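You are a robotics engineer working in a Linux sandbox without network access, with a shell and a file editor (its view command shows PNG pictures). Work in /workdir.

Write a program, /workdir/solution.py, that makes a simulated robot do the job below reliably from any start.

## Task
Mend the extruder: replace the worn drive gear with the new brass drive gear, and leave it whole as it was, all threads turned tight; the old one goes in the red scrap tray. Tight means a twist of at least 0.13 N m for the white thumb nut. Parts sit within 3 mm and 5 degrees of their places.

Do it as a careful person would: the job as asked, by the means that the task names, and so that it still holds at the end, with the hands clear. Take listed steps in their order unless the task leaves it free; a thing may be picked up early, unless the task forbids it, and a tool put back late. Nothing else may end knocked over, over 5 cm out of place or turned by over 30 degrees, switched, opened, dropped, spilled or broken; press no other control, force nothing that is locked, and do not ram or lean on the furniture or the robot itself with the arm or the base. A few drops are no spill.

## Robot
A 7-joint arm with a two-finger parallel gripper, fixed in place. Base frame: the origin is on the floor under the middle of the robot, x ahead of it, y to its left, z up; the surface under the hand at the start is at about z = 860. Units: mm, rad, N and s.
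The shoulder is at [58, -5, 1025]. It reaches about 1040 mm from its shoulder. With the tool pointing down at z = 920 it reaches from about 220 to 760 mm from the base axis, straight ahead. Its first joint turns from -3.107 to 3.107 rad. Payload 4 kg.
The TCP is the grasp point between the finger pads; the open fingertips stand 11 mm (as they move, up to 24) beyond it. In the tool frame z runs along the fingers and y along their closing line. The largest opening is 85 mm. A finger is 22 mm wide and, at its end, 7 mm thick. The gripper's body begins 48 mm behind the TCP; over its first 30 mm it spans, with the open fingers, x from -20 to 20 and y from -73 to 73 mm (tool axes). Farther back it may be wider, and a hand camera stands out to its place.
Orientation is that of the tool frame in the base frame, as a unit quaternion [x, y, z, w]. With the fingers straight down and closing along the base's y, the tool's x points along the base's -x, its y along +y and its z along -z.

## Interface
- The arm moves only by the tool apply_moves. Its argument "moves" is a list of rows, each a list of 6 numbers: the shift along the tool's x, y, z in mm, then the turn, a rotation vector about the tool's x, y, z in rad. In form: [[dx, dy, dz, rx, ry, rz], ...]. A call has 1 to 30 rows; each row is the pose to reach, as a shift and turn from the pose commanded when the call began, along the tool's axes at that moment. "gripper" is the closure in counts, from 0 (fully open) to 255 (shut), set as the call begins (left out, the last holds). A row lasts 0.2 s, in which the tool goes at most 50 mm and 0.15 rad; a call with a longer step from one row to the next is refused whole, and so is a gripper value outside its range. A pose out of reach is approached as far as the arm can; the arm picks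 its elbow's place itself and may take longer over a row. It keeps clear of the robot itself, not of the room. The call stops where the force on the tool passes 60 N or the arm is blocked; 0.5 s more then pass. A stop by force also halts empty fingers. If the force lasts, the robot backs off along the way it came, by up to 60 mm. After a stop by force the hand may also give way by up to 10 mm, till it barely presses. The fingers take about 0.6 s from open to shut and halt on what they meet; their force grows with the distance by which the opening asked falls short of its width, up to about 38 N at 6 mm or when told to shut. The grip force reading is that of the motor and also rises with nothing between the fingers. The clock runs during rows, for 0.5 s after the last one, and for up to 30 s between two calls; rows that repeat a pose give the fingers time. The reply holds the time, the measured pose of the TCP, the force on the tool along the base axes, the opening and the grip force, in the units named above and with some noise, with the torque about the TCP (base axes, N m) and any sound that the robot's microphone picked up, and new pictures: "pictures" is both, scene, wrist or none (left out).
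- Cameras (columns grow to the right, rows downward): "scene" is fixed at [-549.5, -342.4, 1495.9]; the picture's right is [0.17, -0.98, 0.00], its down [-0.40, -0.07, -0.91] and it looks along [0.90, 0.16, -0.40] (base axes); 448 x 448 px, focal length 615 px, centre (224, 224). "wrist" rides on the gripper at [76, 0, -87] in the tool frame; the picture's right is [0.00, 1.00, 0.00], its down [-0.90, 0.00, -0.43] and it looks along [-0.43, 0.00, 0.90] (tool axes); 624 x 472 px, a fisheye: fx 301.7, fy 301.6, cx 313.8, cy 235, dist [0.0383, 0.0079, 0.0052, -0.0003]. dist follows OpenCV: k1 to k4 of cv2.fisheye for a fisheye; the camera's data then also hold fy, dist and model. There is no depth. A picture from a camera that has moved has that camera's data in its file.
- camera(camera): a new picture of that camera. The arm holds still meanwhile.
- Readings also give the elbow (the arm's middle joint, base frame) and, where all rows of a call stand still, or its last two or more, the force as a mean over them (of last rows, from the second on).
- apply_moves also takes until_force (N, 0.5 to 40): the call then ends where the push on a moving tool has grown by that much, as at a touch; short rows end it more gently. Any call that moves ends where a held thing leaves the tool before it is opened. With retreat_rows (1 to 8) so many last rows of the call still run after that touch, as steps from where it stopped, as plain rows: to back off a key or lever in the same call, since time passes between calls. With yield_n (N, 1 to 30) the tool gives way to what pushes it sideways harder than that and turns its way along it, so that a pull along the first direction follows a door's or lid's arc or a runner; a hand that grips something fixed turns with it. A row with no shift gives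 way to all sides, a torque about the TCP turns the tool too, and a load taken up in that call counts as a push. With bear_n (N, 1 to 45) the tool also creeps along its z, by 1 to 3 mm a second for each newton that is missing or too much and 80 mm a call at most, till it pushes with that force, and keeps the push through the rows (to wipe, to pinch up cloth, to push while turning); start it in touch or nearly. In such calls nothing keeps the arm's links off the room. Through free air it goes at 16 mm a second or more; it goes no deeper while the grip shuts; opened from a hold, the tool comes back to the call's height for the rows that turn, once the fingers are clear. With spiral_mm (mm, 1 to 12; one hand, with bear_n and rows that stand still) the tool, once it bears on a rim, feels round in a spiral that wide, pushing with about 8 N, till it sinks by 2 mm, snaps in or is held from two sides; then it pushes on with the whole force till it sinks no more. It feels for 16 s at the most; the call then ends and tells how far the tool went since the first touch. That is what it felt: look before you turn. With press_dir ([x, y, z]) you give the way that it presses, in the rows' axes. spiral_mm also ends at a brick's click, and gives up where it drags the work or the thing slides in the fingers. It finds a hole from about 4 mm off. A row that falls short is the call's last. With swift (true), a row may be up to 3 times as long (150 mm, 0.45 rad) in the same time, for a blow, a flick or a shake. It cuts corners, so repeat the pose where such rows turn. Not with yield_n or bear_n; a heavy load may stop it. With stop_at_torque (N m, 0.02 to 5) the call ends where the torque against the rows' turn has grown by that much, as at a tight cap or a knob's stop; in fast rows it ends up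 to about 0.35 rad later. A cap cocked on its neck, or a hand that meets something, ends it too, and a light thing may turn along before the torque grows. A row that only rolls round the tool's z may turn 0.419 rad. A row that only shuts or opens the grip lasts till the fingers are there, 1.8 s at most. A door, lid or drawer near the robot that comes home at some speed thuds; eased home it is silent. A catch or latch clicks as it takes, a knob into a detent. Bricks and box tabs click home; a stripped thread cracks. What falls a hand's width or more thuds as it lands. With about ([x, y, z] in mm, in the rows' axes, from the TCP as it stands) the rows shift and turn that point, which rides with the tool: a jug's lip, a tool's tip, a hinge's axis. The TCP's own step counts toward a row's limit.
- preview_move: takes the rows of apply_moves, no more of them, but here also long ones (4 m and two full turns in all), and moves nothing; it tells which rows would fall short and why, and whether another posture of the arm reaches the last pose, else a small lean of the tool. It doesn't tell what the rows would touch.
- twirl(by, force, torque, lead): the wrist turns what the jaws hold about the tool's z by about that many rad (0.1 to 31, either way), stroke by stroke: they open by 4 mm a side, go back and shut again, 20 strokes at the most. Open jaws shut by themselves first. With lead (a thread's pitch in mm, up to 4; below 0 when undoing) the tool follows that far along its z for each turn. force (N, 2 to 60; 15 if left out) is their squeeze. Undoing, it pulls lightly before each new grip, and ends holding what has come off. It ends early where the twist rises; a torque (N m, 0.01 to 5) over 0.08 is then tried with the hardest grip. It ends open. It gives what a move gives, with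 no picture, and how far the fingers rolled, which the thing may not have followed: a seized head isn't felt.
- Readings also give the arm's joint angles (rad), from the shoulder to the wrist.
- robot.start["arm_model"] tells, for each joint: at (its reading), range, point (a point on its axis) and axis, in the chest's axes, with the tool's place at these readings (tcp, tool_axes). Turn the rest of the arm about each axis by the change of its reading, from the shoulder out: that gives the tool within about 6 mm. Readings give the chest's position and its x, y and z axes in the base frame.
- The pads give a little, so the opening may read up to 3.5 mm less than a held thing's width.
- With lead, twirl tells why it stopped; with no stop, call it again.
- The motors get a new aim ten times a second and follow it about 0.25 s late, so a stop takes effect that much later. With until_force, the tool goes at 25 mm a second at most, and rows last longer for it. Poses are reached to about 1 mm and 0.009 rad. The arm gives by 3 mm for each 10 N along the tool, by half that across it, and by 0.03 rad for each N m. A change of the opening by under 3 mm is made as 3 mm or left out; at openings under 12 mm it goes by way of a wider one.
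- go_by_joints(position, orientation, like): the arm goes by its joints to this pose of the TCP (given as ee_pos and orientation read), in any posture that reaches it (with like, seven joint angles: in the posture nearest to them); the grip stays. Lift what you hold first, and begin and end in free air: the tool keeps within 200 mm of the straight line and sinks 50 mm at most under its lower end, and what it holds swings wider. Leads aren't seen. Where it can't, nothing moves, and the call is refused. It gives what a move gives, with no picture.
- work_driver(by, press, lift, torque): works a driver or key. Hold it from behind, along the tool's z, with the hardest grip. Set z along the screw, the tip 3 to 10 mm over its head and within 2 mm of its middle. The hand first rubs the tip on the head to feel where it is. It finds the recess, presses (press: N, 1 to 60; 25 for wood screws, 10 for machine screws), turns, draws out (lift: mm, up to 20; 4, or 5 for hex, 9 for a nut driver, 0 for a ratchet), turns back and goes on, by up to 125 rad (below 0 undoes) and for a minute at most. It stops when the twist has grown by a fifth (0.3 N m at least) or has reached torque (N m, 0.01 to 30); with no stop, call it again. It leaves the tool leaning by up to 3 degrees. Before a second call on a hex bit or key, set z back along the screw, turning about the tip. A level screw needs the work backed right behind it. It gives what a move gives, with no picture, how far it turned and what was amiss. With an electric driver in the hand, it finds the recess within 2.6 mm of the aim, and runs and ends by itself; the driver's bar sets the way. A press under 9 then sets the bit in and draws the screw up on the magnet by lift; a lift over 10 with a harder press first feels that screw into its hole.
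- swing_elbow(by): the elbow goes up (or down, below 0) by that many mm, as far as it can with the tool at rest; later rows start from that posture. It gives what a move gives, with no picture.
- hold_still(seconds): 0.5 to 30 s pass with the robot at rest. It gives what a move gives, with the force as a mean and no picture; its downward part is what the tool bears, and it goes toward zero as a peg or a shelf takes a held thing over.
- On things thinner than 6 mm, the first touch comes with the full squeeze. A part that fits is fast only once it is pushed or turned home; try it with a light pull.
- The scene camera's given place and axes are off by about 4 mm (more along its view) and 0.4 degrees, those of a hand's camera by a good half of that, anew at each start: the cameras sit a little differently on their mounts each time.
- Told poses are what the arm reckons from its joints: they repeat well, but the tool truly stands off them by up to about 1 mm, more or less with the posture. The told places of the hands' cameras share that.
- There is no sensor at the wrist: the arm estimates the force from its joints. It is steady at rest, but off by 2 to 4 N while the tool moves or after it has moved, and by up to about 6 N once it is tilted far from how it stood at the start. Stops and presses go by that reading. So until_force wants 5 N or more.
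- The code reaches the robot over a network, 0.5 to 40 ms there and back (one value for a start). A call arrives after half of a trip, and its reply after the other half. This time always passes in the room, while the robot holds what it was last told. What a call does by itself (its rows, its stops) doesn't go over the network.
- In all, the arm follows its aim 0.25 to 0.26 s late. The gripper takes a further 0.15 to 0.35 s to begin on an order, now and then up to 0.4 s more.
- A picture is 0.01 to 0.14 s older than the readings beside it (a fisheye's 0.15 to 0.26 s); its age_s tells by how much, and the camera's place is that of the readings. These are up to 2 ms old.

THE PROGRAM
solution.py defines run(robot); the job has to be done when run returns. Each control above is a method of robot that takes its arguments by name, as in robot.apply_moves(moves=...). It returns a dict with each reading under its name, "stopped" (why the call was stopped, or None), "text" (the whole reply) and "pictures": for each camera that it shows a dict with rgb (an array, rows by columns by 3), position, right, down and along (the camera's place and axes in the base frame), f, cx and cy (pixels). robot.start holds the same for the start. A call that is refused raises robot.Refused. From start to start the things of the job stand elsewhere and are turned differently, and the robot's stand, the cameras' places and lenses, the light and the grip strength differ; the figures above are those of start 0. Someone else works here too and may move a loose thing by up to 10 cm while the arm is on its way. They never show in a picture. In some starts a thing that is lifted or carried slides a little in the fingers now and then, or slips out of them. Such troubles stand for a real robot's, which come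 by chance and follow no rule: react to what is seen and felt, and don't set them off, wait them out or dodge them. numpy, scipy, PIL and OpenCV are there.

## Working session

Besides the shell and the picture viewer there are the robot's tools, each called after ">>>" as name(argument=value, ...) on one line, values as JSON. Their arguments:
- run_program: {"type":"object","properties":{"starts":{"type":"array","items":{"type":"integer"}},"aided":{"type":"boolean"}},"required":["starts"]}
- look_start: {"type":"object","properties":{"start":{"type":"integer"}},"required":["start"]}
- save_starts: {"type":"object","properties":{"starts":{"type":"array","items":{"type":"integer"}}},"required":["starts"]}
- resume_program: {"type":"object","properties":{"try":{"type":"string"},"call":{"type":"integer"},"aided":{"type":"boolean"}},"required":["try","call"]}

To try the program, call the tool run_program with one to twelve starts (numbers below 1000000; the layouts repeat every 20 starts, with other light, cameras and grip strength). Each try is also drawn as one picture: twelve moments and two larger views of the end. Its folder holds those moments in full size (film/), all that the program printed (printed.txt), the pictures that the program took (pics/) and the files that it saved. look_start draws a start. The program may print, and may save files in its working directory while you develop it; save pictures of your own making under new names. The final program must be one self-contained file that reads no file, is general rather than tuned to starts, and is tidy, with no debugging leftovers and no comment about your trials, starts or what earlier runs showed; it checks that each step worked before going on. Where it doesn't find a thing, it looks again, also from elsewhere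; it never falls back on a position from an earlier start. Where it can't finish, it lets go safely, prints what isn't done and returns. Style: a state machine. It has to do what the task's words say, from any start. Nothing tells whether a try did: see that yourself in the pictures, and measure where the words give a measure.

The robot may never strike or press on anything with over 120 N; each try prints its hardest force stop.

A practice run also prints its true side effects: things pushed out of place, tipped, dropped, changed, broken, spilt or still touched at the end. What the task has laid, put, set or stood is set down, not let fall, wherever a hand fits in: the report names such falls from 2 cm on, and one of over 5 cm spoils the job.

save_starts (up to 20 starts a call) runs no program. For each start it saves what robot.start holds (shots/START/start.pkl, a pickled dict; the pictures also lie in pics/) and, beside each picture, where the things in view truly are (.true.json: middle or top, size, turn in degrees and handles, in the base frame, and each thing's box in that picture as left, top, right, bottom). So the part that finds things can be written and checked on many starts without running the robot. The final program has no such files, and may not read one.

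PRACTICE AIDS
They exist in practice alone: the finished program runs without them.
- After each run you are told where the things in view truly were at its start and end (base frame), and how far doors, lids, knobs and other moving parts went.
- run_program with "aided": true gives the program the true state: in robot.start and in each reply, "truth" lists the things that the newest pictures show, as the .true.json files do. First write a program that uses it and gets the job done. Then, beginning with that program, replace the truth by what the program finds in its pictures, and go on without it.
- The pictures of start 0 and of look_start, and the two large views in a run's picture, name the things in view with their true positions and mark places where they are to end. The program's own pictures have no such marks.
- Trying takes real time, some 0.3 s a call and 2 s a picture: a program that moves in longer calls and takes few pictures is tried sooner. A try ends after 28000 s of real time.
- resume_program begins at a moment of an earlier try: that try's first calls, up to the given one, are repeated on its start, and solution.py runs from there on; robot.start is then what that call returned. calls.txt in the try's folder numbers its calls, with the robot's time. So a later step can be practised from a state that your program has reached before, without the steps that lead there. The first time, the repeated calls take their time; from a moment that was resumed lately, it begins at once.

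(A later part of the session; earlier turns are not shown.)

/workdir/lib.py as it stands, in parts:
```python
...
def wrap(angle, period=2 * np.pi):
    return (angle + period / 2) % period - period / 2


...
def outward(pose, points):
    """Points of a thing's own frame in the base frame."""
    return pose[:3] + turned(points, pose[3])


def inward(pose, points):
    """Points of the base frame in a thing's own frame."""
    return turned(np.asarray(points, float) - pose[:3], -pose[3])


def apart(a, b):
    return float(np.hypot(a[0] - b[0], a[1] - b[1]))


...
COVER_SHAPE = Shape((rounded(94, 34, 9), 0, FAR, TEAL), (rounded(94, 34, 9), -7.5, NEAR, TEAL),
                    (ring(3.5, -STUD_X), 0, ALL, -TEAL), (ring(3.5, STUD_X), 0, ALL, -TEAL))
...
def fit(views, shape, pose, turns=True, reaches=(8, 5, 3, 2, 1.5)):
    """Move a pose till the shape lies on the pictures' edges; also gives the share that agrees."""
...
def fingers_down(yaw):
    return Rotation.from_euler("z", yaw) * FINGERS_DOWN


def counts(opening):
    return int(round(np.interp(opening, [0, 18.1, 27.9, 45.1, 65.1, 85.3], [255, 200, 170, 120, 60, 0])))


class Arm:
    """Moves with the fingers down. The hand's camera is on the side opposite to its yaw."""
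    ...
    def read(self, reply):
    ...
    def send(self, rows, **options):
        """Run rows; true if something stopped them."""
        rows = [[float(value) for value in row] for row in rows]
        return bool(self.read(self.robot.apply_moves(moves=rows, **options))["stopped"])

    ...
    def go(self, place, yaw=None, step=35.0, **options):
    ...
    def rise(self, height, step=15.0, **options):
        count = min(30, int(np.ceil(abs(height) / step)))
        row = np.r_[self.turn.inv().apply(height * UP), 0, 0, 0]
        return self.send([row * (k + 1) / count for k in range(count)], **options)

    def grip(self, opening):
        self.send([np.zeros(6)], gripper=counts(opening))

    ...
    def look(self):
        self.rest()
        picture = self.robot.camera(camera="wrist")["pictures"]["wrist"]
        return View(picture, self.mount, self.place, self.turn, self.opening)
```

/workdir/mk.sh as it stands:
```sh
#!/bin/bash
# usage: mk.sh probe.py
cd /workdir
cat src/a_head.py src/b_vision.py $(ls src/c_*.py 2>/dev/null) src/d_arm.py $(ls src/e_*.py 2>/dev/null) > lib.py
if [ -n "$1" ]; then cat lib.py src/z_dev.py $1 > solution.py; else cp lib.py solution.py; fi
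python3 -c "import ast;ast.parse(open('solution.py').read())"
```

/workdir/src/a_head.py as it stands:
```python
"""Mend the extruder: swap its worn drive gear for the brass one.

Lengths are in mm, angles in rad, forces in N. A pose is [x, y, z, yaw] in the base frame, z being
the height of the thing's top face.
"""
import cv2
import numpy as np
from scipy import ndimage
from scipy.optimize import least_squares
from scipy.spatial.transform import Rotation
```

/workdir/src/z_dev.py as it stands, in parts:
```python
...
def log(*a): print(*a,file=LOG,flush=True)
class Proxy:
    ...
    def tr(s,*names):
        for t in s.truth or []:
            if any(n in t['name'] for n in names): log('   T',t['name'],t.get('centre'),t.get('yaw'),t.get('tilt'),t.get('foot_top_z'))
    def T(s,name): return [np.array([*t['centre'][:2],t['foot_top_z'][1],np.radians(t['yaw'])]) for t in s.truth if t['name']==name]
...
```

```bash
cd /workdir && cut -c1-420 runs/009_start4/log.txt | grep -v "hold\|white thumb nut \[675" | tail -62; tail -8 runs/009_start4/calls.txt
```

```text
   T extruder cover [644.0, -259.0, 968.0] -143.0 3 [962.0, 975.0]
   T white thumb nut [712.0, -125.0, 875.0] -6.0 0 [869.0, 882.0]
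#22 mv {until_force:6,n:18,end:[-0.09,0.09,27.0,0.0,0.0,0.0]} | t 428.1 p [644.6, -259.1, 972.5] ypr [-143.    -0.1   -0. ] F [0.8, 1.0, -0.1] Tz -0.1 w 34.0 43.6 q37 0.625 1.269 stopped in row 16: the force on the tool changed by as much as was asked; the commanded pose now lies on the row's line, as far along as the tool got
#24 picture
held [ -0.3    0.38 -17.5 ] 0.39864864864864863 0.20208325902801702
   T extruder body [640.0, -253.0, 914.0] -143.0 0 [869.0, 960.0]
   T extruder cover [645.0, -259.0, 951.0] -143.0 3 [945.0, 958.0]
   T white thumb nut [712.0, -125.0, 875.0] -6.0 0 [869.0, 882.0]
#25 mv {bear_n:8,spiral_mm:3,n:2,end:[0.0,0.0,0.0,0.0,0.0,0.0]} | t 432.7 p [642.9, -259.4, 966.0] ypr [-142.9    1.9    0. ] F [0.33, 1.14, 5.38] Tz -0.14 w 34.0 43.2 q37 0.607 1.295 the tool went since the first touch: [-1.7, 0.1, -6.0] ; stopped in row 2: it sank and bears again, or is held from two sides; the commanded pose is now the measured one
#27 picture
held [ -0.87   0.05 -17.5 ] 0.6938775510204082 -0.07429806473369528
   T extruder body [640.0, -253.0, 914.0] -143.0 0 [869.0, 960.0]
   T extruder cover [644.0, -259.0, 945.0] -143.0 1 [941.0, 949.0]
   T white thumb nut [712.0, -125.0, 875.0] -6.0 0 [869.0, 882.0]
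#28 mv {gripper:105,n:1,end:[0.0,0.0,0.0,0.0,0.0,0.0]} | t 434.9 p [642.9, -259.4, 966.0] ypr [-142.9    1.9    0. ] F [0.4, 0.4, -0.59] Tz -0.12 w 49.6 0.1 q37 0.607 1.297 
#29 mv {n:2,end:[1.01,0.02,-29.98,0.0,0.0,0.0]} | t 435.8 p [642.6, -259.3, 995.5] ypr [-142.9    1.9    0. ] F [1.0, -0.7, 0.5] Tz -0.15 w 49.6 0.0 q37 0.602 1.272 
#31 picture
   T extruder body [640.0, -253.0, 914.0] -143.0 0 [869.0, 960.0]
   T extruder cover [644.0, -259.0, 945.0] -143.0 0 [941.0, 949.0]
cover [ 643.86 -259.01  949.   -142.93] 0.8641304347826086
#32 mv {gripper:141,n:5,end:[136.35,-65.2,0.42,0.0,-0.03,-0.0]} | t 438.4 p [712.5, -124.8, 999.3] ypr [-143.    -0.1   -0. ] F [1.0, -0.1, -1.9] Tz -0.11 w 37.6 0.1 q37 0.567 0.946 
#33 mv {n:3,end:[-0.36,-0.09,84.3,-0.0,0.0,-0.0]} | t 439.6 p [712.0, -125.2, 916.2] ypr [-143.     0.    -0.1] F [0.4, 0.1, -0.7] Tz -0.06 w 37.6 0.0 q37 0.597 1.035 
#35 picture
nut [ 712.06 -125.33  882.     -6.  ] 0.975609756097561
#36 mv {n:1,end:[0.02,0.09,20.1,-0.0,-0.0,0.0]} | t 441.4 p [712.9, -124.9, 896.0] ypr [-143.     0.    -0.1] F [0.5, 0.0, -0.8] Tz -0.07 w 37.6 0.1 q37 0.59 1.044 
#37 mv {n:2,end:[-0.56,-0.1,-0.0,-0.0,-0.0,0.0]} | t 442.3 p [711.7, -125.5, 895.6] ypr [-143.     0.    -0.1] F [1.1, 0.2, -0.1] Tz -0.09 w 37.6 0.0 q37 0.59 1.045 
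#38 mv {n:2,end:[0.23,0.04,-0.24,-0.0,-0.0,0.0]} | t 443.2 p [711.6, -125.6, 895.5] ypr [-143.     0.    -0.1] F [1.1, 0.2, -0.3] Tz -0.1 w 37.6 0.1 q37 0.59 1.045 
#39 mv {n:2,end:[0.32,0.03,-0.3,-0.0,-0.0,0.0]} | t 444.1 p [711.7, -125.5, 896.8] ypr [-143.    -0.1    0.3] F [1.5, 2.1, -0.3] Tz -0.07 w 37.6 0.1 q37 0.593 1.042 
#40 mv {n:2,end:[0.23,0.04,0.48,0.0,0.0,0.0]} | t 445.0 p [711.8, -125.2, 895.7] ypr [-143.    -0.1    0.3] F [1.1, 1.3, 0.4] Tz 0.01 w 37.6 0.0 q37 0.592 1.044 
#41 mv {gripper:255,n:1,end:[0.0,0.0,0.0,0.0,0.0,0.0]} | t 446.3 p [712.6, -125.1, 895.3] ypr [-143.     0.2    0.1] F [0.8, 0.45, -0.31] Tz 0.01 w 22.8 44.0 q37 0.588 1.045 
#42 mv {n:2,end:[0.11,0.04,-30.0,0.0,0.0,0.0]} | t 447.2 p [712.2, -124.9, 925.6] ypr [-143.     0.1    0.1] F [1.3, 0.1, -1.9] Tz -0.17 w 22.8 43.5 q37 0.586 1.025 
#44 picture
held [  0.84   0.19 -13.3 ] 0.8314606741573034 0.0
   T extruder body [640.0, -253.0, 914.0] -143.0 0 [869.0, 960.0]
   T extruder cover [644.0, -259.0, 945.0] -143.0 0 [941.0, 949.0]
   T white thumb nut [712.0, -125.0, 906.0] -6.0 0 [900.0, 913.0]
#45 mv {n:3,end:[0.28,0.09,-74.4,0.0,-0.0,-0.0]} | t 449.4 p [712.3, -125.2, 999.9] ypr [-142.9   -0.2   -0.1] F [0.5, 1.6, -1.9] Tz -0.09 w 22.8 44.0 q37 0.565 0.946 
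#46 mv {n:4,end:[-99.27,65.49,5.19,-0.0,0.0,0.0]} | t 450.7 p [672.5, -236.4, 994.9] ypr [-142.9    0.    -0.1] F [0.2, 0.4, -0.4] Tz -0.17 w 22.8 43.7 q37 0.606 1.164 
#48 picture
held [  1.03   0.22 -13.3 ] 0.7613636363636364 0.0
   T extruder body [640.0, -253.0, 914.0] -143.0 0 [869.0, 960.0]
   T extruder cover [644.0, -259.0, 945.0] -143.0 0 [941.0, 949.0]
   T white thumb nut [672.0, -237.0, 975.0] -6.0 0 [969.0, 982.0]
#49 mv {n:1,end:[1.03,0.27,5.4,0.0,0.0,0.0]} | t 452.6 p [673.5, -236.4, 990.1] ypr [-142.9    0.5    0.2] F [1.2, 3.0, -0.3] Tz -0.06 w 22.8 43.6 q37 0.604 1.176 
#50 mv {until_force:6,n:10,end:[-0.14,-0.05,15.0,0.0,0.0,0.0]} | t 455.1 p [673.7, -236.6, 980.4] ypr [-142.9    0.6    0.1] F [0.9, 0.6, 1.5] Tz -0.09 w 22.8 43.7 q37 0.599 1.183 stopped in row 10: the force on the tool changed by as much as was asked; the commanded pose now lies on the row's line, as far along as the tool got
#52 picture
held [  1.46   0.1  -13.3 ] 0.898876404494382 0.0
   T extruder body [640.0, -253.0, 914.0] -143.0 0 [869.0, 960.0]
   T extruder cover [644.0, -259.0, 945.0] -143.0 0 [941.0, 949.0]
   T white thumb nut [673.0, -237.0, 961.0] -5.0 0 [955.0, 968.0]
#53 twirl {by:20,force:20,torque:0.16,lead:1.0} | t 519.3 p [673.6, -236.9, 978.4] ypr [-13.1  -0.5   0.1] F [1.41, 0.07, -0.16] Tz -0.11 w 34.4 0.0 q37 0.553 -2.847 fingers rolled: 16.581 ; strokes: 6
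#55 picture
   T extruder body [640.0, -253.0, 914.0] -143.0 0 [869.0, 960.0]
   T white thumb nut [673.0, -237.0, 959.0] 128.0 0 [952.0, 965.0]
#56 twirl {by:20,force:20,torque:0.16,lead:1.0} | t 592.6 p [673.3, -236.7, 976.6] ypr [-3.4 -0.5  0. ] F [0.26, 0.47, -1.6] Tz -0.11 w 34.4 0.1 q37 0.504 -2.688 fingers rolled: 15.533 ; strokes: 6
#58 picture
   T extruder body [640.0, -252.0, 914.0] -143.0 0 [869.0, 960.0]
   T white thumb nut [674.0, -237.0, 956.0] -39.0 0 [950.0, 963.0]
#59 twirl {by:20,force:20,torque:0.16,lead:1.0} | t 631.9 p [673.4, -236.6, 974.2] ypr [72.4 -0.  -0.2] F [1.13, -0.09, -0.82] Tz -0.1 w 34.4 0.1 q37 0.298 -1.422 fingers rolled: 5.62 ; strokes: 4 ; stopped: the twist at the wrist rose to the torque asked for
#61 picture
   T extruder body [640.0, -252.0, 914.0] -143.0 0 [869.0, 960.0]
   T white thumb nut [674.0, -237.0, 955.0] -22.0 0 [949.0, 962.0]
339 520.3 s hold_still
340 520.3 s camera
341 592.6 s twirl
342 593.6 s hold_still
343 593.6 s camera
344 631.9 s twirl
345 633.0 s hold_still
346 633.0 s camera
```

```bash
cd /workdir && cat > p8.py <<'E'
def P(p): return np.r_[p[:3],np.degrees(p[3])].round(2)
def run(robot):
    r=Proxy(robot); a=Arm(r); a.mount=np.r_[-0.36,-3.17,0.12,np.radians([0.24,-0.01,-0.13])]; r.mount=lambda:a.mount
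    E=np.array([644.0,-258.5,949,np.radians(-143.1)])
    def see():
        nonlocal E
        v=a.look(); E,q=fit([v],COVER_SHAPE,E); N=[t for t in r.truth if t['name']=='white thumb nut' and t['centre'][2]>900]
        log('cover',P(E),round(q,2),'nut',[(t['yaw']) for t in N],'yaw',round(np.degrees(a.yaw),2),'T',a.reply['ft_torque'],a.reply['joint angles'])
    r.last=robot.start
    see(); a.grip(0); see()
    for k in range(16):
        a.send([[0,0,0,0,0,0.03]]*3); see()
        if 'crack' in a.reply['text']: break
    for k in range(16):
        a.send([[0,0,0,0,0,-0.04]]*3); see()
E
./mk.sh p8.py
```

```text
(no output)
```

>>> resume_program(try="009_start4", call=345, aided=true)

```text
start 4: the program ran to its end; ended at 706 s after 101 calls; force stops 0; side effects: ext nut0 is still touched; picture: runs/010_start4/film.png
truly, at the start (base frame, mm): extruder body middle [640.0, -252.0, 914.0], turned -143.0 degrees; brass drive gear middle [455.0, -373.0, 877.0], turned -137.0 degrees; idler bearing middle [634.0, -266.0, 931.0], turned -143.0 degrees; extruder cover middle [644.0, -258.0, 945.0], turned -143.0 degrees; white thumb nut middle [673.0, -237.0, 955.0], turned -143.0 degrees; white thumb nut middle [615.0, -280.0, 955.0], turned -143.0 degrees; worn drive gear middle [652.0, -252.0, 931.0], turned -143.0 degrees; red scrap tray top [403.0, -463.0, 873.0], turned -137.0 degrees; scrap tray middle [403.0, -463.0, 881.0], turned -137.0 degrees; extruder kit board middle [559.0, -315.0, 868.0], turned -137.0 degrees
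truly, at the end (base frame, mm): extruder body middle [640.0, -252.0, 914.0], turned -142.0 degrees; brass drive gear middle [653.0, -252.0, 931.0], turned -142.0 degrees; idler bearing middle [635.0, -265.0, 931.0], turned -142.0 degrees; extruder cover middle [644.0, -258.0, 945.0], turned -142.0 degrees; white thumb nut middle [674.0, -236.0, 955.0], turned -5.0 degrees; white thumb nut middle [676.0, -161.0, 875.0], turned 18.0 degrees; worn drive gear middle [402.0, -465.0, 881.0], turned -136.0 degrees; extruder kit board middle [560.0, -315.0, 868.0], turned -137.0 degrees; potentiometer middle [846.0, -135.0, 873.0], turned -49.0 degrees; motor test stand flywheel middle [890.0, -310.0, 920.0], turned to -0.0 degrees (shut 0.0, open 360.0); extruder leaflet middle [691.0, -478.0, 980.0], turned -135.0 degrees; motor test stand middle [898.0, -318.0, 897.0], turned -135.0 degrees; cell tester test button middle [991.0, -134.0, 882.0], slid to -0.0 (shut 0.0, open 2.0); cross screwdriver middle [926.0, -7.0, 875.0], turned -20.0 degrees; scrap tray middle [404.0, -463.0, 881.0], turned -137.0 degrees; cell tester spring contact middle [1031.0, -140.0, 888.0], slid to -0.0 (shut 0.0, open 4.0)
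truly, parts that move: motor test stand flywheel turns from 0 (shut) to 360 (open) degrees: -0 at the start, -0 to -0 on the way, -0 at the end; cell tester test button slides from 0 (shut) to 2 (open) mm: -0 at the start, -0 to -0 on the way, -0 at the end; cell tester spring contact slides from 0 (shut) to 4 (open) mm: -0 at the start, -0 to -0 on the way, -0 at the end
```

```bash
cd /workdir && grep -v "picture\|hold" runs/010_start4/log.txt | cut -c1-200 | grep -v "^#" ; grep -i "sound\|crack\|stopped" runs/010_start4/log.txt | cut -c1-300
```

```text
cover [ 644.41 -258.13  949.   -143.01] 0.63 nut [-22.0] yaw 72.43 T [0.0, 0.45, -0.11] [-0.291, 0.951, 0.298, 0.585, -0.241, 1.621, -1.422]
cover [ 644.4  -257.98  949.   -142.96] 0.64 nut [-22.0] yaw 72.5 T [0.13, 0.5, -0.18] [-0.291, 0.951, 0.298, 0.583, -0.243, 1.623, -1.422]
cover [ 644.32 -257.85  949.   -143.03] 0.66 nut [-23.0] yaw 71.04 T [-0.07, 0.55, -0.05] [-0.291, 0.955, 0.302, 0.576, -0.246, 1.63, -1.447]
cover [ 644.43 -258.04  949.   -143.09] 0.66 nut [-25.0] yaw 69.06 T [-0.05, 0.2, -0.09] [-0.29, 0.955, 0.307, 0.576, -0.25, 1.63, -1.48]
cover [ 644.46 -257.92  949.   -143.06] 0.64 nut [-27.0] yaw 67.57 T [0.14, 0.4, -0.03] [-0.29, 0.956, 0.311, 0.572, -0.253, 1.634, -1.504]
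cover [ 644.07 -257.18  949.   -141.78] 0.45 nut [-29.0] yaw 65.66 T [0.02, 0.38, 0.09] [-0.288, 0.956, 0.316, 0.572, -0.257, 1.634, -1.536]
cover [ 644.35 -257.94  949.   -143.05] 0.55 nut [-30.0] yaw 64.17 T [0.12, 0.28, 0.03] [-0.286, 0.951, 0.319, 0.585, -0.26, 1.625, -1.56]
cover [ 644.58 -257.77  949.   -143.13] 0.52 nut [-31.0] yaw 62.67 T [0.3, 0.25, -0.03] [-0.284, 0.951, 0.323, 0.586, -0.264, 1.623, -1.588]
cover [ 644.42 -257.51  949.   -142.78] 0.46 nut [-33.0] yaw 60.67 T [0.05, 0.67, 0.09] [-0.284, 0.953, 0.328, 0.583, -0.269, 1.625, -1.62]
cover [ 644.59 -257.56  949.   -143.09] 0.47 nut [-35.0] yaw 58.82 T [0.14, 0.39, 0.15] [-0.283, 0.955, 0.333, 0.581, -0.272, 1.628, -1.651]
cover [ 644.5  -257.27  949.   -142.87] 0.5 nut [-36.0] yaw 57.23 T [0.03, 0.15, 0.11] [-0.281, 0.955, 0.339, 0.579, -0.276, 1.63, -1.679]
cover [ 644.43 -257.37  949.   -143.1 ] 0.55 nut [-37.0] yaw 55.79 T [0.09, 0.36, 0.0] [-0.283, 0.956, 0.34, 0.576, -0.281, 1.632, -1.702]
cover [ 644.34 -257.45  949.   -143.4 ] 0.64 nut [-38.0] yaw 53.75 T [-0.24, 0.37, 0.1] [-0.281, 0.955, 0.346, 0.583, -0.284, 1.628, -1.737]
cover [ 644.55 -257.65  949.   -143.65] 0.63 nut [-39.0] yaw 52.36 T [-0.13, 0.27, 0.14] [-0.281, 0.956, 0.349, 0.578, -0.288, 1.632, -1.759]
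cover [ 644.65 -257.8   949.   -143.67] 0.63 nut [-39.0] yaw 50.57 T [-0.15, 0.52, 0.05] [-0.278, 0.953, 0.354, 0.586, -0.29, 1.625, -1.787]
cover [ 644.78 -257.74  949.   -143.73] 0.62 nut [-39.0] yaw 48.77 T [0.01, 0.52, -0.09] [-0.278, 0.955, 0.36, 0.583, -0.295, 1.628, -1.819]
cover [ 644.7  -257.52  949.   -143.72] 0.61 nut [-40.0] yaw 46.92 T [0.07, 0.37, 0.03] [-0.274, 0.953, 0.365, 0.59, -0.298, 1.623, -1.848]
cover [ 644.6  -257.62  949.   -143.83] 0.62 nut [-40.0] yaw 45.39 T [-0.04, 0.23, 0.03] [-0.274, 0.953, 0.368, 0.59, -0.302, 1.623, -1.873]
cover [ 644.25 -257.13  949.   -143.28] 0.65 nut [-38.0] yaw 47.54 T [0.05, 0.36, -0.03] [-0.274, 0.951, 0.363, 0.593, -0.297, 1.621, -1.838]
cover [ 644.1  -256.96  949.   -142.5 ] 0.63 nut [-36.0] yaw 49.29 T [-0.28, 0.47, -0.16] [-0.276, 0.953, 0.358, 0.586, -0.291, 1.63, -1.81]
cover [ 643.65 -257.04  949.   -142.33] 0.64 nut [-34.0] yaw 51.59 T [-0.24, 0.27, -0.29] [-0.276, 0.949, 0.351, 0.597, -0.288, 1.621, -1.772]
cover [ 643.79 -257.25  949.   -142.11] 0.62 nut [-32.0] yaw 53.75 T [0.1, 0.26, -0.29] [-0.279, 0.951, 0.346, 0.59, -0.283, 1.627, -1.733]
cover [ 643.29 -257.34  949.   -141.64] 0.59 nut [-30.0] yaw 56.05 T [0.06, 0.33, -0.23] [-0.283, 0.953, 0.339, 0.586, -0.279, 1.63, -1.695]
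cover [ 643.35 -257.17  949.   -141.51] 0.53 nut [-27.0] yaw 58.51 T [0.22, 0.36, -0.16] [-0.283, 0.953, 0.332, 0.586, -0.274, 1.628, -1.655]
cover [ 643.53 -257.34  949.   -142.07] 0.46 nut [-25.0] yaw 61.02 T [-0.01, 0.45, -0.21] [-0.283, 0.949, 0.326, 0.592, -0.265, 1.623, -1.614]
cover [ 644.29 -257.44  949.   -142.46] 0.48 nut [-23.0] yaw 63.19 T [0.03, 0.56, -0.19] [-0.286, 0.951, 0.319, 0.586, -0.262, 1.625, -1.578]
cover [ 644.13 -257.54  949.   -142.45] 0.57 nut [-21.0] yaw 65.25 T [-0.03, 0.28, -0.07] [-0.288, 0.953, 0.314, 0.585, -0.258, 1.625, -1.543]
cover [ 644.13 -257.61  949.   -142.62] 0.66 nut [-18.0] yaw 67.83 T [-0.14, 0.22, -0.12] [-0.29, 0.953, 0.307, 0.585, -0.253, 1.625, -1.501]
cover [ 644.16 -258.07  949.   -142.69] 0.66 nut [-16.0] yaw 69.89 T [-0.14, 0.31, -0.19] [-0.291, 0.951, 0.302, 0.585, -0.248, 1.625, -1.466]
cover [ 644.42 -257.7   949.   -142.7 ] 0.64 nut [-14.0] yaw 72.43 T [0.04, 0.37, -0.16] [-0.293, 0.951, 0.295, 0.583, -0.243, 1.625, -1.424]
cover [ 644.32 -257.72  949.   -142.73] 0.65 nut [-11.0] yaw 74.89 T [0.06, 0.42, -0.15] [-0.295, 0.951, 0.288, 0.583, -0.237, 1.625, -1.382]
cover [ 644.26 -257.78  949.   -142.77] 0.66 nut [-9.0] yaw 76.93 T [-0.17, 0.53, -0.11] [-0.297, 0.953, 0.283, 0.581, -0.234, 1.625, -1.349]
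cover [ 644.35 -257.82  949.   -142.73] 0.66 nut [-7.0] yaw 79.45 T [-0.22, 0.4, -0.18] [-0.298, 0.953, 0.276, 0.581, -0.229, 1.625, -1.307]
cover [ 644.29 -257.85  949.   -142.83] 0.66 nut [-5.0] yaw 81.4 T [-0.05, 0.35, -0.17] [-0.3, 0.953, 0.271, 0.579, -0.223, 1.625, -1.274]
```

```bash
cd /workdir && grep "^#" runs/010_start4/log.txt | grep -v picture | sed 's/.*| t/t/' | cut -c1-150 | awk 'NR%2==0' | head -34; for d in runs/005_start* runs/006_start*; do echo $d $(grep -o "w 2[23]\.[0-9] [0-9.]*" $d/log.txt | head -3); done
```

```text
t 635.1 p [673.3, -236.6, 974.2] ypr [72.4 -0.  -0.2] F [1.51, -0.11, -0.49] Tz -0.13 w 22.8 43.9 q37 0.298 -1.422 
t 637.3 p [673.4, -236.6, 974.3] ypr [71.2 -0.  -0.2] F [1.54, -0.6, 0.7] Tz 0.0 w 22.8 43.5 q37 0.302 -1.445 
t 639.4 p [673.4, -236.5, 974.2] ypr [69.2  0.1 -0.1] F [0.58, 0.54, -0.71] Tz -0.05 w 22.8 43.6 q37 0.307 -1.478 
t 641.6 p [673.4, -236.5, 974.2] ypr [67.8  0.1 -0.1] F [1.55, 0.09, -1.35] Tz 0.1 w 22.8 43.8 q37 0.311 -1.501 
t 643.8 p [673.6, -236.5, 974.2] ypr [65.9 -0.  -0.2] F [0.97, -0.44, -0.52] Tz 0.15 w 22.8 43.3 q37 0.314 -1.534 
t 645.9 p [673.6, -236.5, 974.2] ypr [64.5  0.   0. ] F [0.92, -0.98, -0.95] Tz 0.03 w 22.8 43.9 q37 0.318 -1.557 
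t 648.1 p [673.6, -236.4, 974.1] ypr [62.7 -0.1 -0.3] F [0.96, -1.42, -0.2] Tz 0.11 w 22.8 43.4 q37 0.323 -1.585 
t 650.3 p [673.6, -236.4, 974.1] ypr [60.8 -0.2 -0.3] F [2.53, -0.93, -0.06] Tz 0.13 w 22.8 43.3 q37 0.328 -1.616 
t 652.4 p [673.7, -236.4, 974.1] ypr [59.  -0.1 -0.2] F [1.08, -1.85, 0.42] Tz 0.26 w 22.8 43.0 q37 0.333 -1.648 
t 654.6 p [673.8, -236.4, 974.1] ypr [57.4 -0.  -0.2] F [-0.23, -0.82, 1.01] Tz 0.28 w 22.8 43.5 q37 0.337 -1.676 
t 656.8 p [674.0, -236.4, 974.1] ypr [56.1 -0.2 -0.1] F [1.01, 1.33, 0.64] Tz 0.19 w 22.8 43.9 q37 0.34 -1.698 
t 658.9 p [673.9, -236.6, 974.0] ypr [53.9 -0.3 -0.2] F [3.43, 0.58, -0.27] Tz 0.2 w 22.8 44.1 q37 0.346 -1.733 
t 661.1 p [674.0, -236.6, 973.9] ypr [52.5 -0.2 -0.1] F [1.37, 0.67, -1.37] Tz 0.16 w 22.8 44.2 q37 0.349 -1.756 
t 663.2 p [674.0, -236.5, 973.8] ypr [50.8 -0.2 -0.2] F [3.95, -1.27, -0.8] Tz 0.05 w 22.8 44.0 q37 0.354 -1.785 
t 665.4 p [674.0, -236.5, 973.7] ypr [48.9 -0.2 -0.2] F [2.08, 0.24, -1.06] Tz 0.05 w 22.8 43.2 q37 0.36 -1.815 
t 667.5 p [674.2, -236.3, 973.7] ypr [47.1 -0.3 -0.2] F [4.47, -2.0, 0.48] Tz 0.1 w 22.8 43.6 q37 0.365 -1.847 
t 669.7 p [674.1, -236.4, 973.6] ypr [45.5 -0.3 -0.2] F [2.87, -0.78, 0.43] Tz 0.11 w 22.8 43.8 q37 0.368 -1.871 
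t 672.6 p [673.9, -235.9, 973.6] ypr [47.5 -0.3 -0.2] F [1.28, 0.43, 0.61] Tz -0.03 w 22.8 43.8 q37 0.363 -1.84 
t 674.8 p [672.9, -235.2, 973.7] ypr [49.1 -0.1 -0. ] F [0.75, 3.89, 0.4] Tz -0.27 w 22.8 43.9 q37 0.36 -1.813 
t 677.0 p [672.4, -235.0, 973.6] ypr [51.4 -0.2 -0.1] F [-1.87, 4.3, -0.66] Tz -0.32 w 22.8 43.7 q37 0.353 -1.773 
t 679.1 p [672.5, -235.2, 973.7] ypr [53.7 -0.1  0.1] F [-1.22, 3.29, -0.9] Tz -0.36 w 22.8 43.7 q37 0.346 -1.737 
t 681.3 p [672.4, -235.3, 973.8] ypr [55.9 -0.3  0.1] F [-0.8, 2.55, -1.56] Tz -0.28 w 22.8 44.2 q37 0.339 -1.698 
t 683.4 p [672.0, -235.2, 973.6] ypr [58.5 -0.2  0.1] F [-0.73, 2.04, -1.52] Tz -0.18 w 22.8 44.0 q37 0.332 -1.656 
t 685.6 p [672.3, -235.3, 973.4] ypr [60.8  0.1 -0.1] F [-0.09, 2.73, -0.47] Tz -0.32 w 22.8 44.0 q37 0.328 -1.618 
t 687.8 p [672.9, -235.6, 973.7] ypr [63.1 -0.1 -0.1] F [0.03, 1.96, -0.14] Tz -0.21 w 22.8 44.1 q37 0.321 -1.578 
t 689.9 p [673.2, -235.8, 973.7] ypr [65.3 -0.2 -0.1] F [-0.91, 1.82, -0.61] Tz -0.12 w 22.8 44.3 q37 0.314 -1.545 
t 692.1 p [673.2, -235.8, 973.7] ypr [67.7 -0.2 -0.1] F [-0.57, 1.34, -0.73] Tz -0.14 w 22.8 43.5 q37 0.307 -1.503 
t 694.2 p [673.2, -235.8, 973.7] ypr [69.8 -0.2 -0.1] F [0.38, 0.93, -1.12] Tz -0.21 w 22.8 43.9 q37 0.302 -1.466 
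t 696.4 p [673.2, -235.8, 973.7] ypr [72.3 -0.2 -0.1] F [-0.36, 0.13, -0.05] Tz -0.18 w 22.8 44.1 q37 0.295 -1.426 
t 698.6 p [673.2, -235.8, 973.7] ypr [74.9 -0.2 -0.1] F [-0.27, 0.13, -0.37] Tz -0.15 w 22.8 43.7 q37 0.288 -1.382 
t 700.8 p [673.2, -235.8, 973.7] ypr [76.9 -0.2 -0.1] F [0.48, 1.49, -0.9] Tz -0.1 w 22.8 43.2 q37 0.283 -1.349 
t 702.9 p [673.2, -235.9, 973.7] ypr [79.4 -0.2 -0.1] F [0.39, 1.4, -1.38] Tz -0.19 w 22.8 44.3 q37 0.276 -1.307 
t 705.1 p [673.3, -235.9, 973.7] ypr [81.4 -0.2 -0.1] F [-0.32, 0.16, 0.37] Tz -0.16 w 22.8 44.0 q37 0.271 -1.274 
runs/005_start10
runs/005_start15
runs/005_start18
runs/005_start2
runs/005_start4
runs/005_start7
runs/006_start1 w 22.7 38.0 w 22.7 38.0 w 22.7 37.7
runs/006_start10 w 22.8 32.3 w 22.8 31.9 w 22.8 31.6
runs/006_start4 w 22.4 43.3 w 22.4 43.8 w 22.8 43.4grep: runs/005_start10/log.txt: No such file or directory
grep: runs/005_start15/log.txt: No such file or directory
grep: runs/005_start18/log.txt: No such file or directory
grep: runs/005_start2/log.txt: No such file or directory
grep: runs/005_start4/log.txt: No such file or directory
grep: runs/005_start7/log.txt: No such file or directory
```

```bash
cd /workdir && grep -n "roll -5.2\|grip 0" runs/006_start4/log.txt | head -8 | cut -c1-220; head -30 runs/006_start4/calls.txt; grep -n "twirl" runs/005_start*/log.txt | cut -c1-330 | head -20
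```

```text
28:#32 grip 0 | t 38.5 p [615.6, -279.7, 974.7] ypr [ 4.   0.  -0.1] F [0.78, 0.4, -1.38] Tz -0.01 w 22.4 43.3 q3,7 1.087 -2.224 
29:#33 roll -5.20 | t 43.7 p [615.4, -280.3, 975.5] ypr [-58.   -0.3   0. ] F [-1.1, -1.3, -0.9] Tz -0.12 w 22.4 43.8 q3,7 -0.895 2.278 
38:#39 grip 0 | t 52.9 p [615.7, -279.8, 976.1] ypr [4.  0.5 0.1] F [0.21, 0.41, -1.21] Tz -0.08 w 22.8 43.4 q3,7 1.023 -2.251 
39:#40 roll -5.20 | t 58.1 p [615.4, -280.1, 977.2] ypr [-58.2  -0.   -0.3] F [1.8, 1.2, 1.2] Tz -0.12 w 22.8 43.5 q3,7 -0.888 2.281 
43:#44 grip 0 | t 66.4 p [615.7, -279.9, 976.9] ypr [ 4.1 -0.   0.1] F [1.16, 1.96, -1.2] Tz -0.09 w 22.8 43.7 q3,7 0.96 -2.264 
44:#45 roll -5.20 | t 71.6 p [615.5, -280.0, 977.8] ypr [-57.8  -0.2  -0.3] F [0.4, 1.3, 0.8] Tz -0.07 w 22.8 43.8 q3,7 -0.89 2.286 
53:#51 grip 0 | t 81.3 p [615.7, -279.6, 977.4] ypr [ 3.8  0.1 -0.1] F [0.33, 0.36, 0.3] Tz -0.26 w 22.8 43.3 q3,7 0.948 -2.274 
54:#52 roll -5.20 | t 86.5 p [615.8, -281.0, 978.2] ypr [-57.9  -0.3  -0.3] F [-0.3, -0.4, -1.4] Tz -0.12 w 22.8 44.0 q3,7 -0.892 2.283 
1 1.1 s apply_moves
2 10.6 s go_by_joints
3 11.6 s hold_still
4 11.6 s camera
5 13.5 s apply_moves
6 14.6 s hold_still
7 14.6 s camera
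8 15.5 s apply_moves
9 16.5 s hold_still
10 16.5 s camera
11 18.3 s apply_moves
12 19.3 s hold_still
13 19.3 s camera
14 22.4 s apply_moves
15 23.4 s hold_still
16 23.4 s camera
17 25.4 s apply_moves
18 26.5 s hold_still
19 26.5 s camera
20 28.0 s apply_moves
21 29.1 s apply_moves
22 30.0 s apply_moves
23 30.9 s apply_moves
24 31.8 s apply_moves
25 32.7 s apply_moves
26 33.7 s hold_still
27 33.8 s camera
28 34.7 s apply_moves
29 35.6 s apply_moves
30 36.5 s apply_movesgrep: runs/005_start*/log.txt: No such file or directory
```

```bash
cd /workdir && cat > p9.py <<'E'
def run(robot):
    r=Proxy(robot); a=Arm(r); r.last=robot.start
    def step(d,pic=True):
        a.send([[0,0,0,0,0,d]]); n=None
        if pic:
            t=robot.camera(camera='wrist')['truth']
            N=min([x for x in t if x['name']=='white thumb nut'],key=lambda x:apart(x['centre'],a.place))
            n=(N['yaw'],[x['yaw'] for x in t if x['name']=='extruder cover'])
        log('S',d,'hand %.1f'%np.degrees(a.yaw),'nut',n,'Tz',a.reply['ft_torque'][2],a.reply.get('sound',''))
    step(0)
    for k in range(12): step(0.03)
    for k in range(20): step(-0.03)
    for k in range(24): step(0.03)
    a.grip(34)
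    for k in range(10): step(-0.03,False)
    for k in range(10): step(0.03,False)
    a.grip(0)
    for k in range(2): step(0.2)
    for k in range(4): step(-0.2)
    for k in range(5): step(0.2)
    a.grip(34)
    for k in range(4): step(-0.2,False)
    for k in range(4): step(0.2,False)
E
./mk.sh p9.py; sed -n 30,34p runs/006_start4/calls.txt
```

```text
30 36.5 s apply_moves
31 37.4 s apply_moves
32 38.5 s apply_moves
33 43.7 s apply_moves
34 44.8 s apply_moves
```

>>> resume_program(try="006_start4", call=32, aided=true)

```text
start 4: the program ran to its end; ended at 116 s after 167 calls; force stops 0; side effects: none; picture: runs/011_start4/film.png
truly, at the start (base frame, mm): extruder body middle [640.0, -252.0, 914.0], turned -143.0 degrees; brass drive gear middle [455.0, -373.0, 877.0], turned -137.0 degrees; idler bearing middle [634.0, -266.0, 931.0], turned -143.0 degrees; extruder cover middle [644.0, -258.0, 945.0], turned -143.0 degrees; white thumb nut middle [673.0, -237.0, 955.0], turned -143.0 degrees; white thumb nut middle [615.0, -280.0, 955.0], turned -143.0 degrees; worn drive gear middle [652.0, -252.0, 931.0], turned -143.0 degrees; red scrap tray top [403.0, -463.0, 873.0], turned -137.0 degrees; scrap tray middle [403.0, -463.0, 881.0], turned -137.0 degrees; extruder kit board middle [559.0, -315.0, 868.0], turned -137.0 degrees
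truly, at the end (base frame, mm): extruder body middle [640.0, -252.0, 914.0], turned -148.0 degrees; brass drive gear middle [455.0, -373.0, 877.0], turned -137.0 degrees; idler bearing middle [634.0, -265.0, 931.0], turned -148.0 degrees; extruder cover middle [644.0, -259.0, 945.0], turned -148.0 degrees; white thumb nut middle [675.0, -240.0, 955.0], turned -148.0 degrees; white thumb nut middle [613.0, -278.0, 955.0], turned -179.0 degrees; worn drive gear middle [653.0, -254.0, 931.0], turned -148.0 degrees; red scrap tray top [403.0, -463.0, 873.0], turned -137.0 degrees; extruder kit board middle [559.0, -315.0, 868.0], turned -137.0 degrees; extruder leaflet middle [691.0, -478.0, 980.0], turned -135.0 degrees; motor test stand flywheel middle [890.0, -310.0, 920.0], turned to -0.0 degrees (shut 0.0, open 360.0); potentiometer middle [846.0, -135.0, 873.0], turned -49.0 degrees; scrap tray middle [403.0, -463.0, 881.0], turned -137.0 degrees; motor test stand middle [898.0, -318.0, 897.0], turned -135.0 degrees; amplifier board middle [523.0, -651.0, 865.0], turned -135.0 degrees; cell tester test button middle [991.0, -134.0, 882.0], slid to -0.0 (shut 0.0, open 2.0)
truly, parts that move: cell tester test button slides from 0 (shut) to 2 (open) mm: -0 at the start, -0 to -0 on the way, -0 at the end; motor test stand flywheel turns from 0 (shut) to 360 (open) degrees: -0 at the start, -0 to -0 on the way, -0 at the end
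```

```bash
cd /workdir && grep "^S" runs/011_start4/log.txt | cut -c3- | sed 's/hand //; s/nut //; s/None//' | paste - - - | column -t -s$'\t'
```

```text
bash: column: command not found
```

```bash
cd /workdir && grep "^S" runs/011_start4/log.txt | cut -c3- | sed 's/hand //; s/nut //; s/None//; s/\.0,/,/; s/\.0\]/]/' | paste - - - 
```

```text
0 4.0 (-143, [-143]) Tz 0.0 	0.03 2.4 (-145, [-143]) Tz 0.05 	0.03 0.7 (-147, [-143]) Tz 0.02 
0.03 -1.1 (-148, [-143]) Tz -0.05 	0.03 -2.5 (-150, [-143]) Tz 0.0 	0.03 -4.6 (-152, [-144]) Tz -0.03 
0.03 -5.8 (-153, [-144]) Tz 0.11 	0.03 -7.7 (-155, [-144]) Tz 0.18 	0.03 -9.4 (-157, [-144]) Tz 0.05 
0.03 -11.3 (-158, [-144]) Tz 0.05 	0.03 -12.9 (-160, [-145]) Tz 0.01 	0.03 -14.8 (-162, [-146]) Tz -0.09 
0.03 -16.4 (-163, [-147]) Tz 0.06 	-0.03 -15.1 (-162, [-147]) Tz -0.15 	-0.03 -13.8 (-161, [-146]) Tz -0.23 
-0.03 -11.9 (-159, [-146]) Tz -0.07 	-0.03 -10.2 (-157, [-146]) Tz -0.23 	-0.03 -8.4 (-156, [-145]) Tz -0.21 
-0.03 -6.5 (-154, [-145]) Tz -0.09 	-0.03 -4.9 (-152, [-145]) Tz -0.09 	-0.03 -3.3 (-151, [-145]) Tz -0.09 
-0.03 -1.3 (-149, [-145]) Tz -0.08 	-0.03 0.2 (-147, [-145]) Tz -0.2 	-0.03 2.1 (-146, [-145]) Tz -0.25 
-0.03 3.8 (-144, [-145]) Tz -0.27 	-0.03 5.5 (-142, [-145]) Tz -0.27 	-0.03 7.3 (-140, [-145]) Tz -0.1 
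-0.03 8.9 (-139, [-145]) Tz -0.05 	-0.03 10.8 (-137, [-146]) Tz -0.17 	-0.03 12.2 (-136, [-146]) Tz -0.11 
-0.03 14.4 (-133, [-145]) Tz -0.22 	-0.03 15.9 (-132, [-145]) Tz -0.33 	-0.03 17.7 (-130, [-145]) Tz -0.12 
0.03 16.2 (-132, [-145]) Tz -0.11 	0.03 14.5 (-133, [-145]) Tz -0.08 	0.03 12.7 (-135, [-146]) Tz -0.24 
0.03 11.0 (-137, [-146]) Tz -0.07 	0.03 9.3 (-139, [-146]) Tz -0.13 	0.03 7.5 (-140, [-146]) Tz -0.19 
0.03 6.0 (-142, [-146]) Tz -0.15 	0.03 4.0 (-144, [-146]) Tz -0.11 	0.03 2.5 (-145, [-146]) Tz -0.06 
0.03 0.8 (-147, [-146]) Tz -0.08 	0.03 -1.1 (-149, [-146]) Tz -0.1 	0.03 -2.6 (-150, [-146]) Tz -0.14 
0.03 -4.5 (-152, [-146]) Tz 0.0 	0.03 -6.3 (-154, [-146]) Tz -0.01 	0.03 -7.6 (-155, [-146]) Tz 0.05 
0.03 -9.4 (-157, [-147]) Tz 0.02 	0.03 -11.1 (-159, [-147]) Tz 0.1 	0.03 -13.0 (-161, [-147]) Tz 0.18 
0.03 -14.6 (-162, [-147]) Tz 0.11 	0.03 -16.3 (-164, [-147]) Tz 0.13 	0.03 -17.7 (-165, [-147]) Tz 0.2 
0.03 -19.6 (-166, [-147]) Tz 0.21 	0.03 -21.5 (-168, [-147]) Tz 0.12 	0.03 -22.7 (-169, [-147]) Tz 0.25 
-0.03 -21.8  Tz -0.15 	-0.03 -20.3  Tz -0.11 	-0.03 -18.5  Tz -0.03 
-0.03 -16.7  Tz -0.11 	-0.03 -15.2  Tz -0.21 	-0.03 -13.3  Tz -0.14 
-0.03 -11.4  Tz -0.16 	-0.03 -9.9  Tz -0.04 	-0.03 -8.0  Tz -0.14 
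-0.03 -6.7  Tz -0.07 	0.03 -8.3  Tz -0.12 	0.03 -9.8  Tz -0.19 
0.03 -11.4  Tz -0.14 	0.03 -13.3  Tz -0.13 	0.03 -14.9  Tz -0.17 
0.03 -16.6  Tz -0.07 	0.03 -18.5  Tz -0.11 	0.03 -20.0  Tz -0.11 
0.03 -21.9  Tz -0.11 	0.03 -23.7  Tz -0.16 	0.2 -34.3 (-176, [-147]) Tz 0.38 
0.2 -46.2 (-177, [-147]) Tz 0.19 	-0.2 -35.4 (-177, [-147]) Tz -0.26 	-0.2 -24.2 (-176, [-147]) Tz -0.42 
-0.2 -12.6 (-166, [-147]) Tz -0.35 	-0.2 -0.8 (-154, [-147]) Tz -0.27 	0.2 -11.5 (-164, [-147]) Tz 0.12 
0.2 -23.0 (-170, [-147]) Tz 0.14 	0.2 -34.3 (-177, [-147]) Tz 0.26 	0.2 -46.0 (-178, [-147]) Tz 0.23 
0.2 -52.2 (-179, [-148]) Tz -0.04 	-0.2 -40.7  Tz -0.1 	-0.2 -29.3  Tz -0.14 
-0.2 -17.9  Tz -0.09 	-0.2 -6.5  Tz -0.08 	0.2 -17.8  Tz -0.11 
0.2 -29.4  Tz -0.14 	0.2 -40.7  Tz -0.09 	0.2 -52.3  Tz -0.08 
```

```bash
cd /workdir && cat > p10.py <<'E'
def run(robot):
    r=Proxy(robot); a=Arm(r)
    def st(tag):
        a.look(); g=[t for t in r.truth if t['name']=='brass drive gear']
        if g: log('S',tag,'t',a.reply['t'],'off',inward(np.r_[a.place,a.yaw],g[0]['centre']).round(1),'yaw',round(np.degrees(wrap(np.radians(g[0]['yaw'])-a.yaw))),'tilt',g[0].get('tilt'),'w',a.opening,'z',g[0]['centre'][2])
        else: log('S',tag,'unseen',a.opening)
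    a.go([*a.place[:2],1200])
    a.read(r.go_by_joints(position=[480,-170,1200],orientation=list(fingers_down(np.radians(-135)).as_quat()),like=[-0.4,0.2,0,1.3,0,1.6,1.2]))
    a.look(); r.tr('')
    C=r.T('extruder cover')[0]
    a.go([*outward(C,[30,-20,0])[:2],1090]); a.look()
    G=r.T('brass drive gear')[0]; G0=G.copy()
    for k in range(3):
        a.go([*G[:2],a.place[2] if k else 1010],gripper=counts(36))
        for n in range(3):
            a.go([*G[:2],930]); a.look(); H=r.T('brass drive gear')[0]
            if apart(G,H)<3: break
            log('S moved',G,H); G=H
        a.go([*G[:2],G[2]+12]); a.grip(0); st('grip')
        a.rise(20); st('lift'); a.go([*G[:2],995]); st('high')
        a.go([*C[:2],995]); st('there'); a.go([*G[:2],995]); st('back')
        if a.opening<10: break
        a.go([*G[:2],905]); a.rise(-12,step=1.5,until_force=6); a.grip(34); a.rise(30); st('put')
        G=r.T('brass drive gear')[0]
E
./mk.sh p10.py
```

```text
(no output)
```

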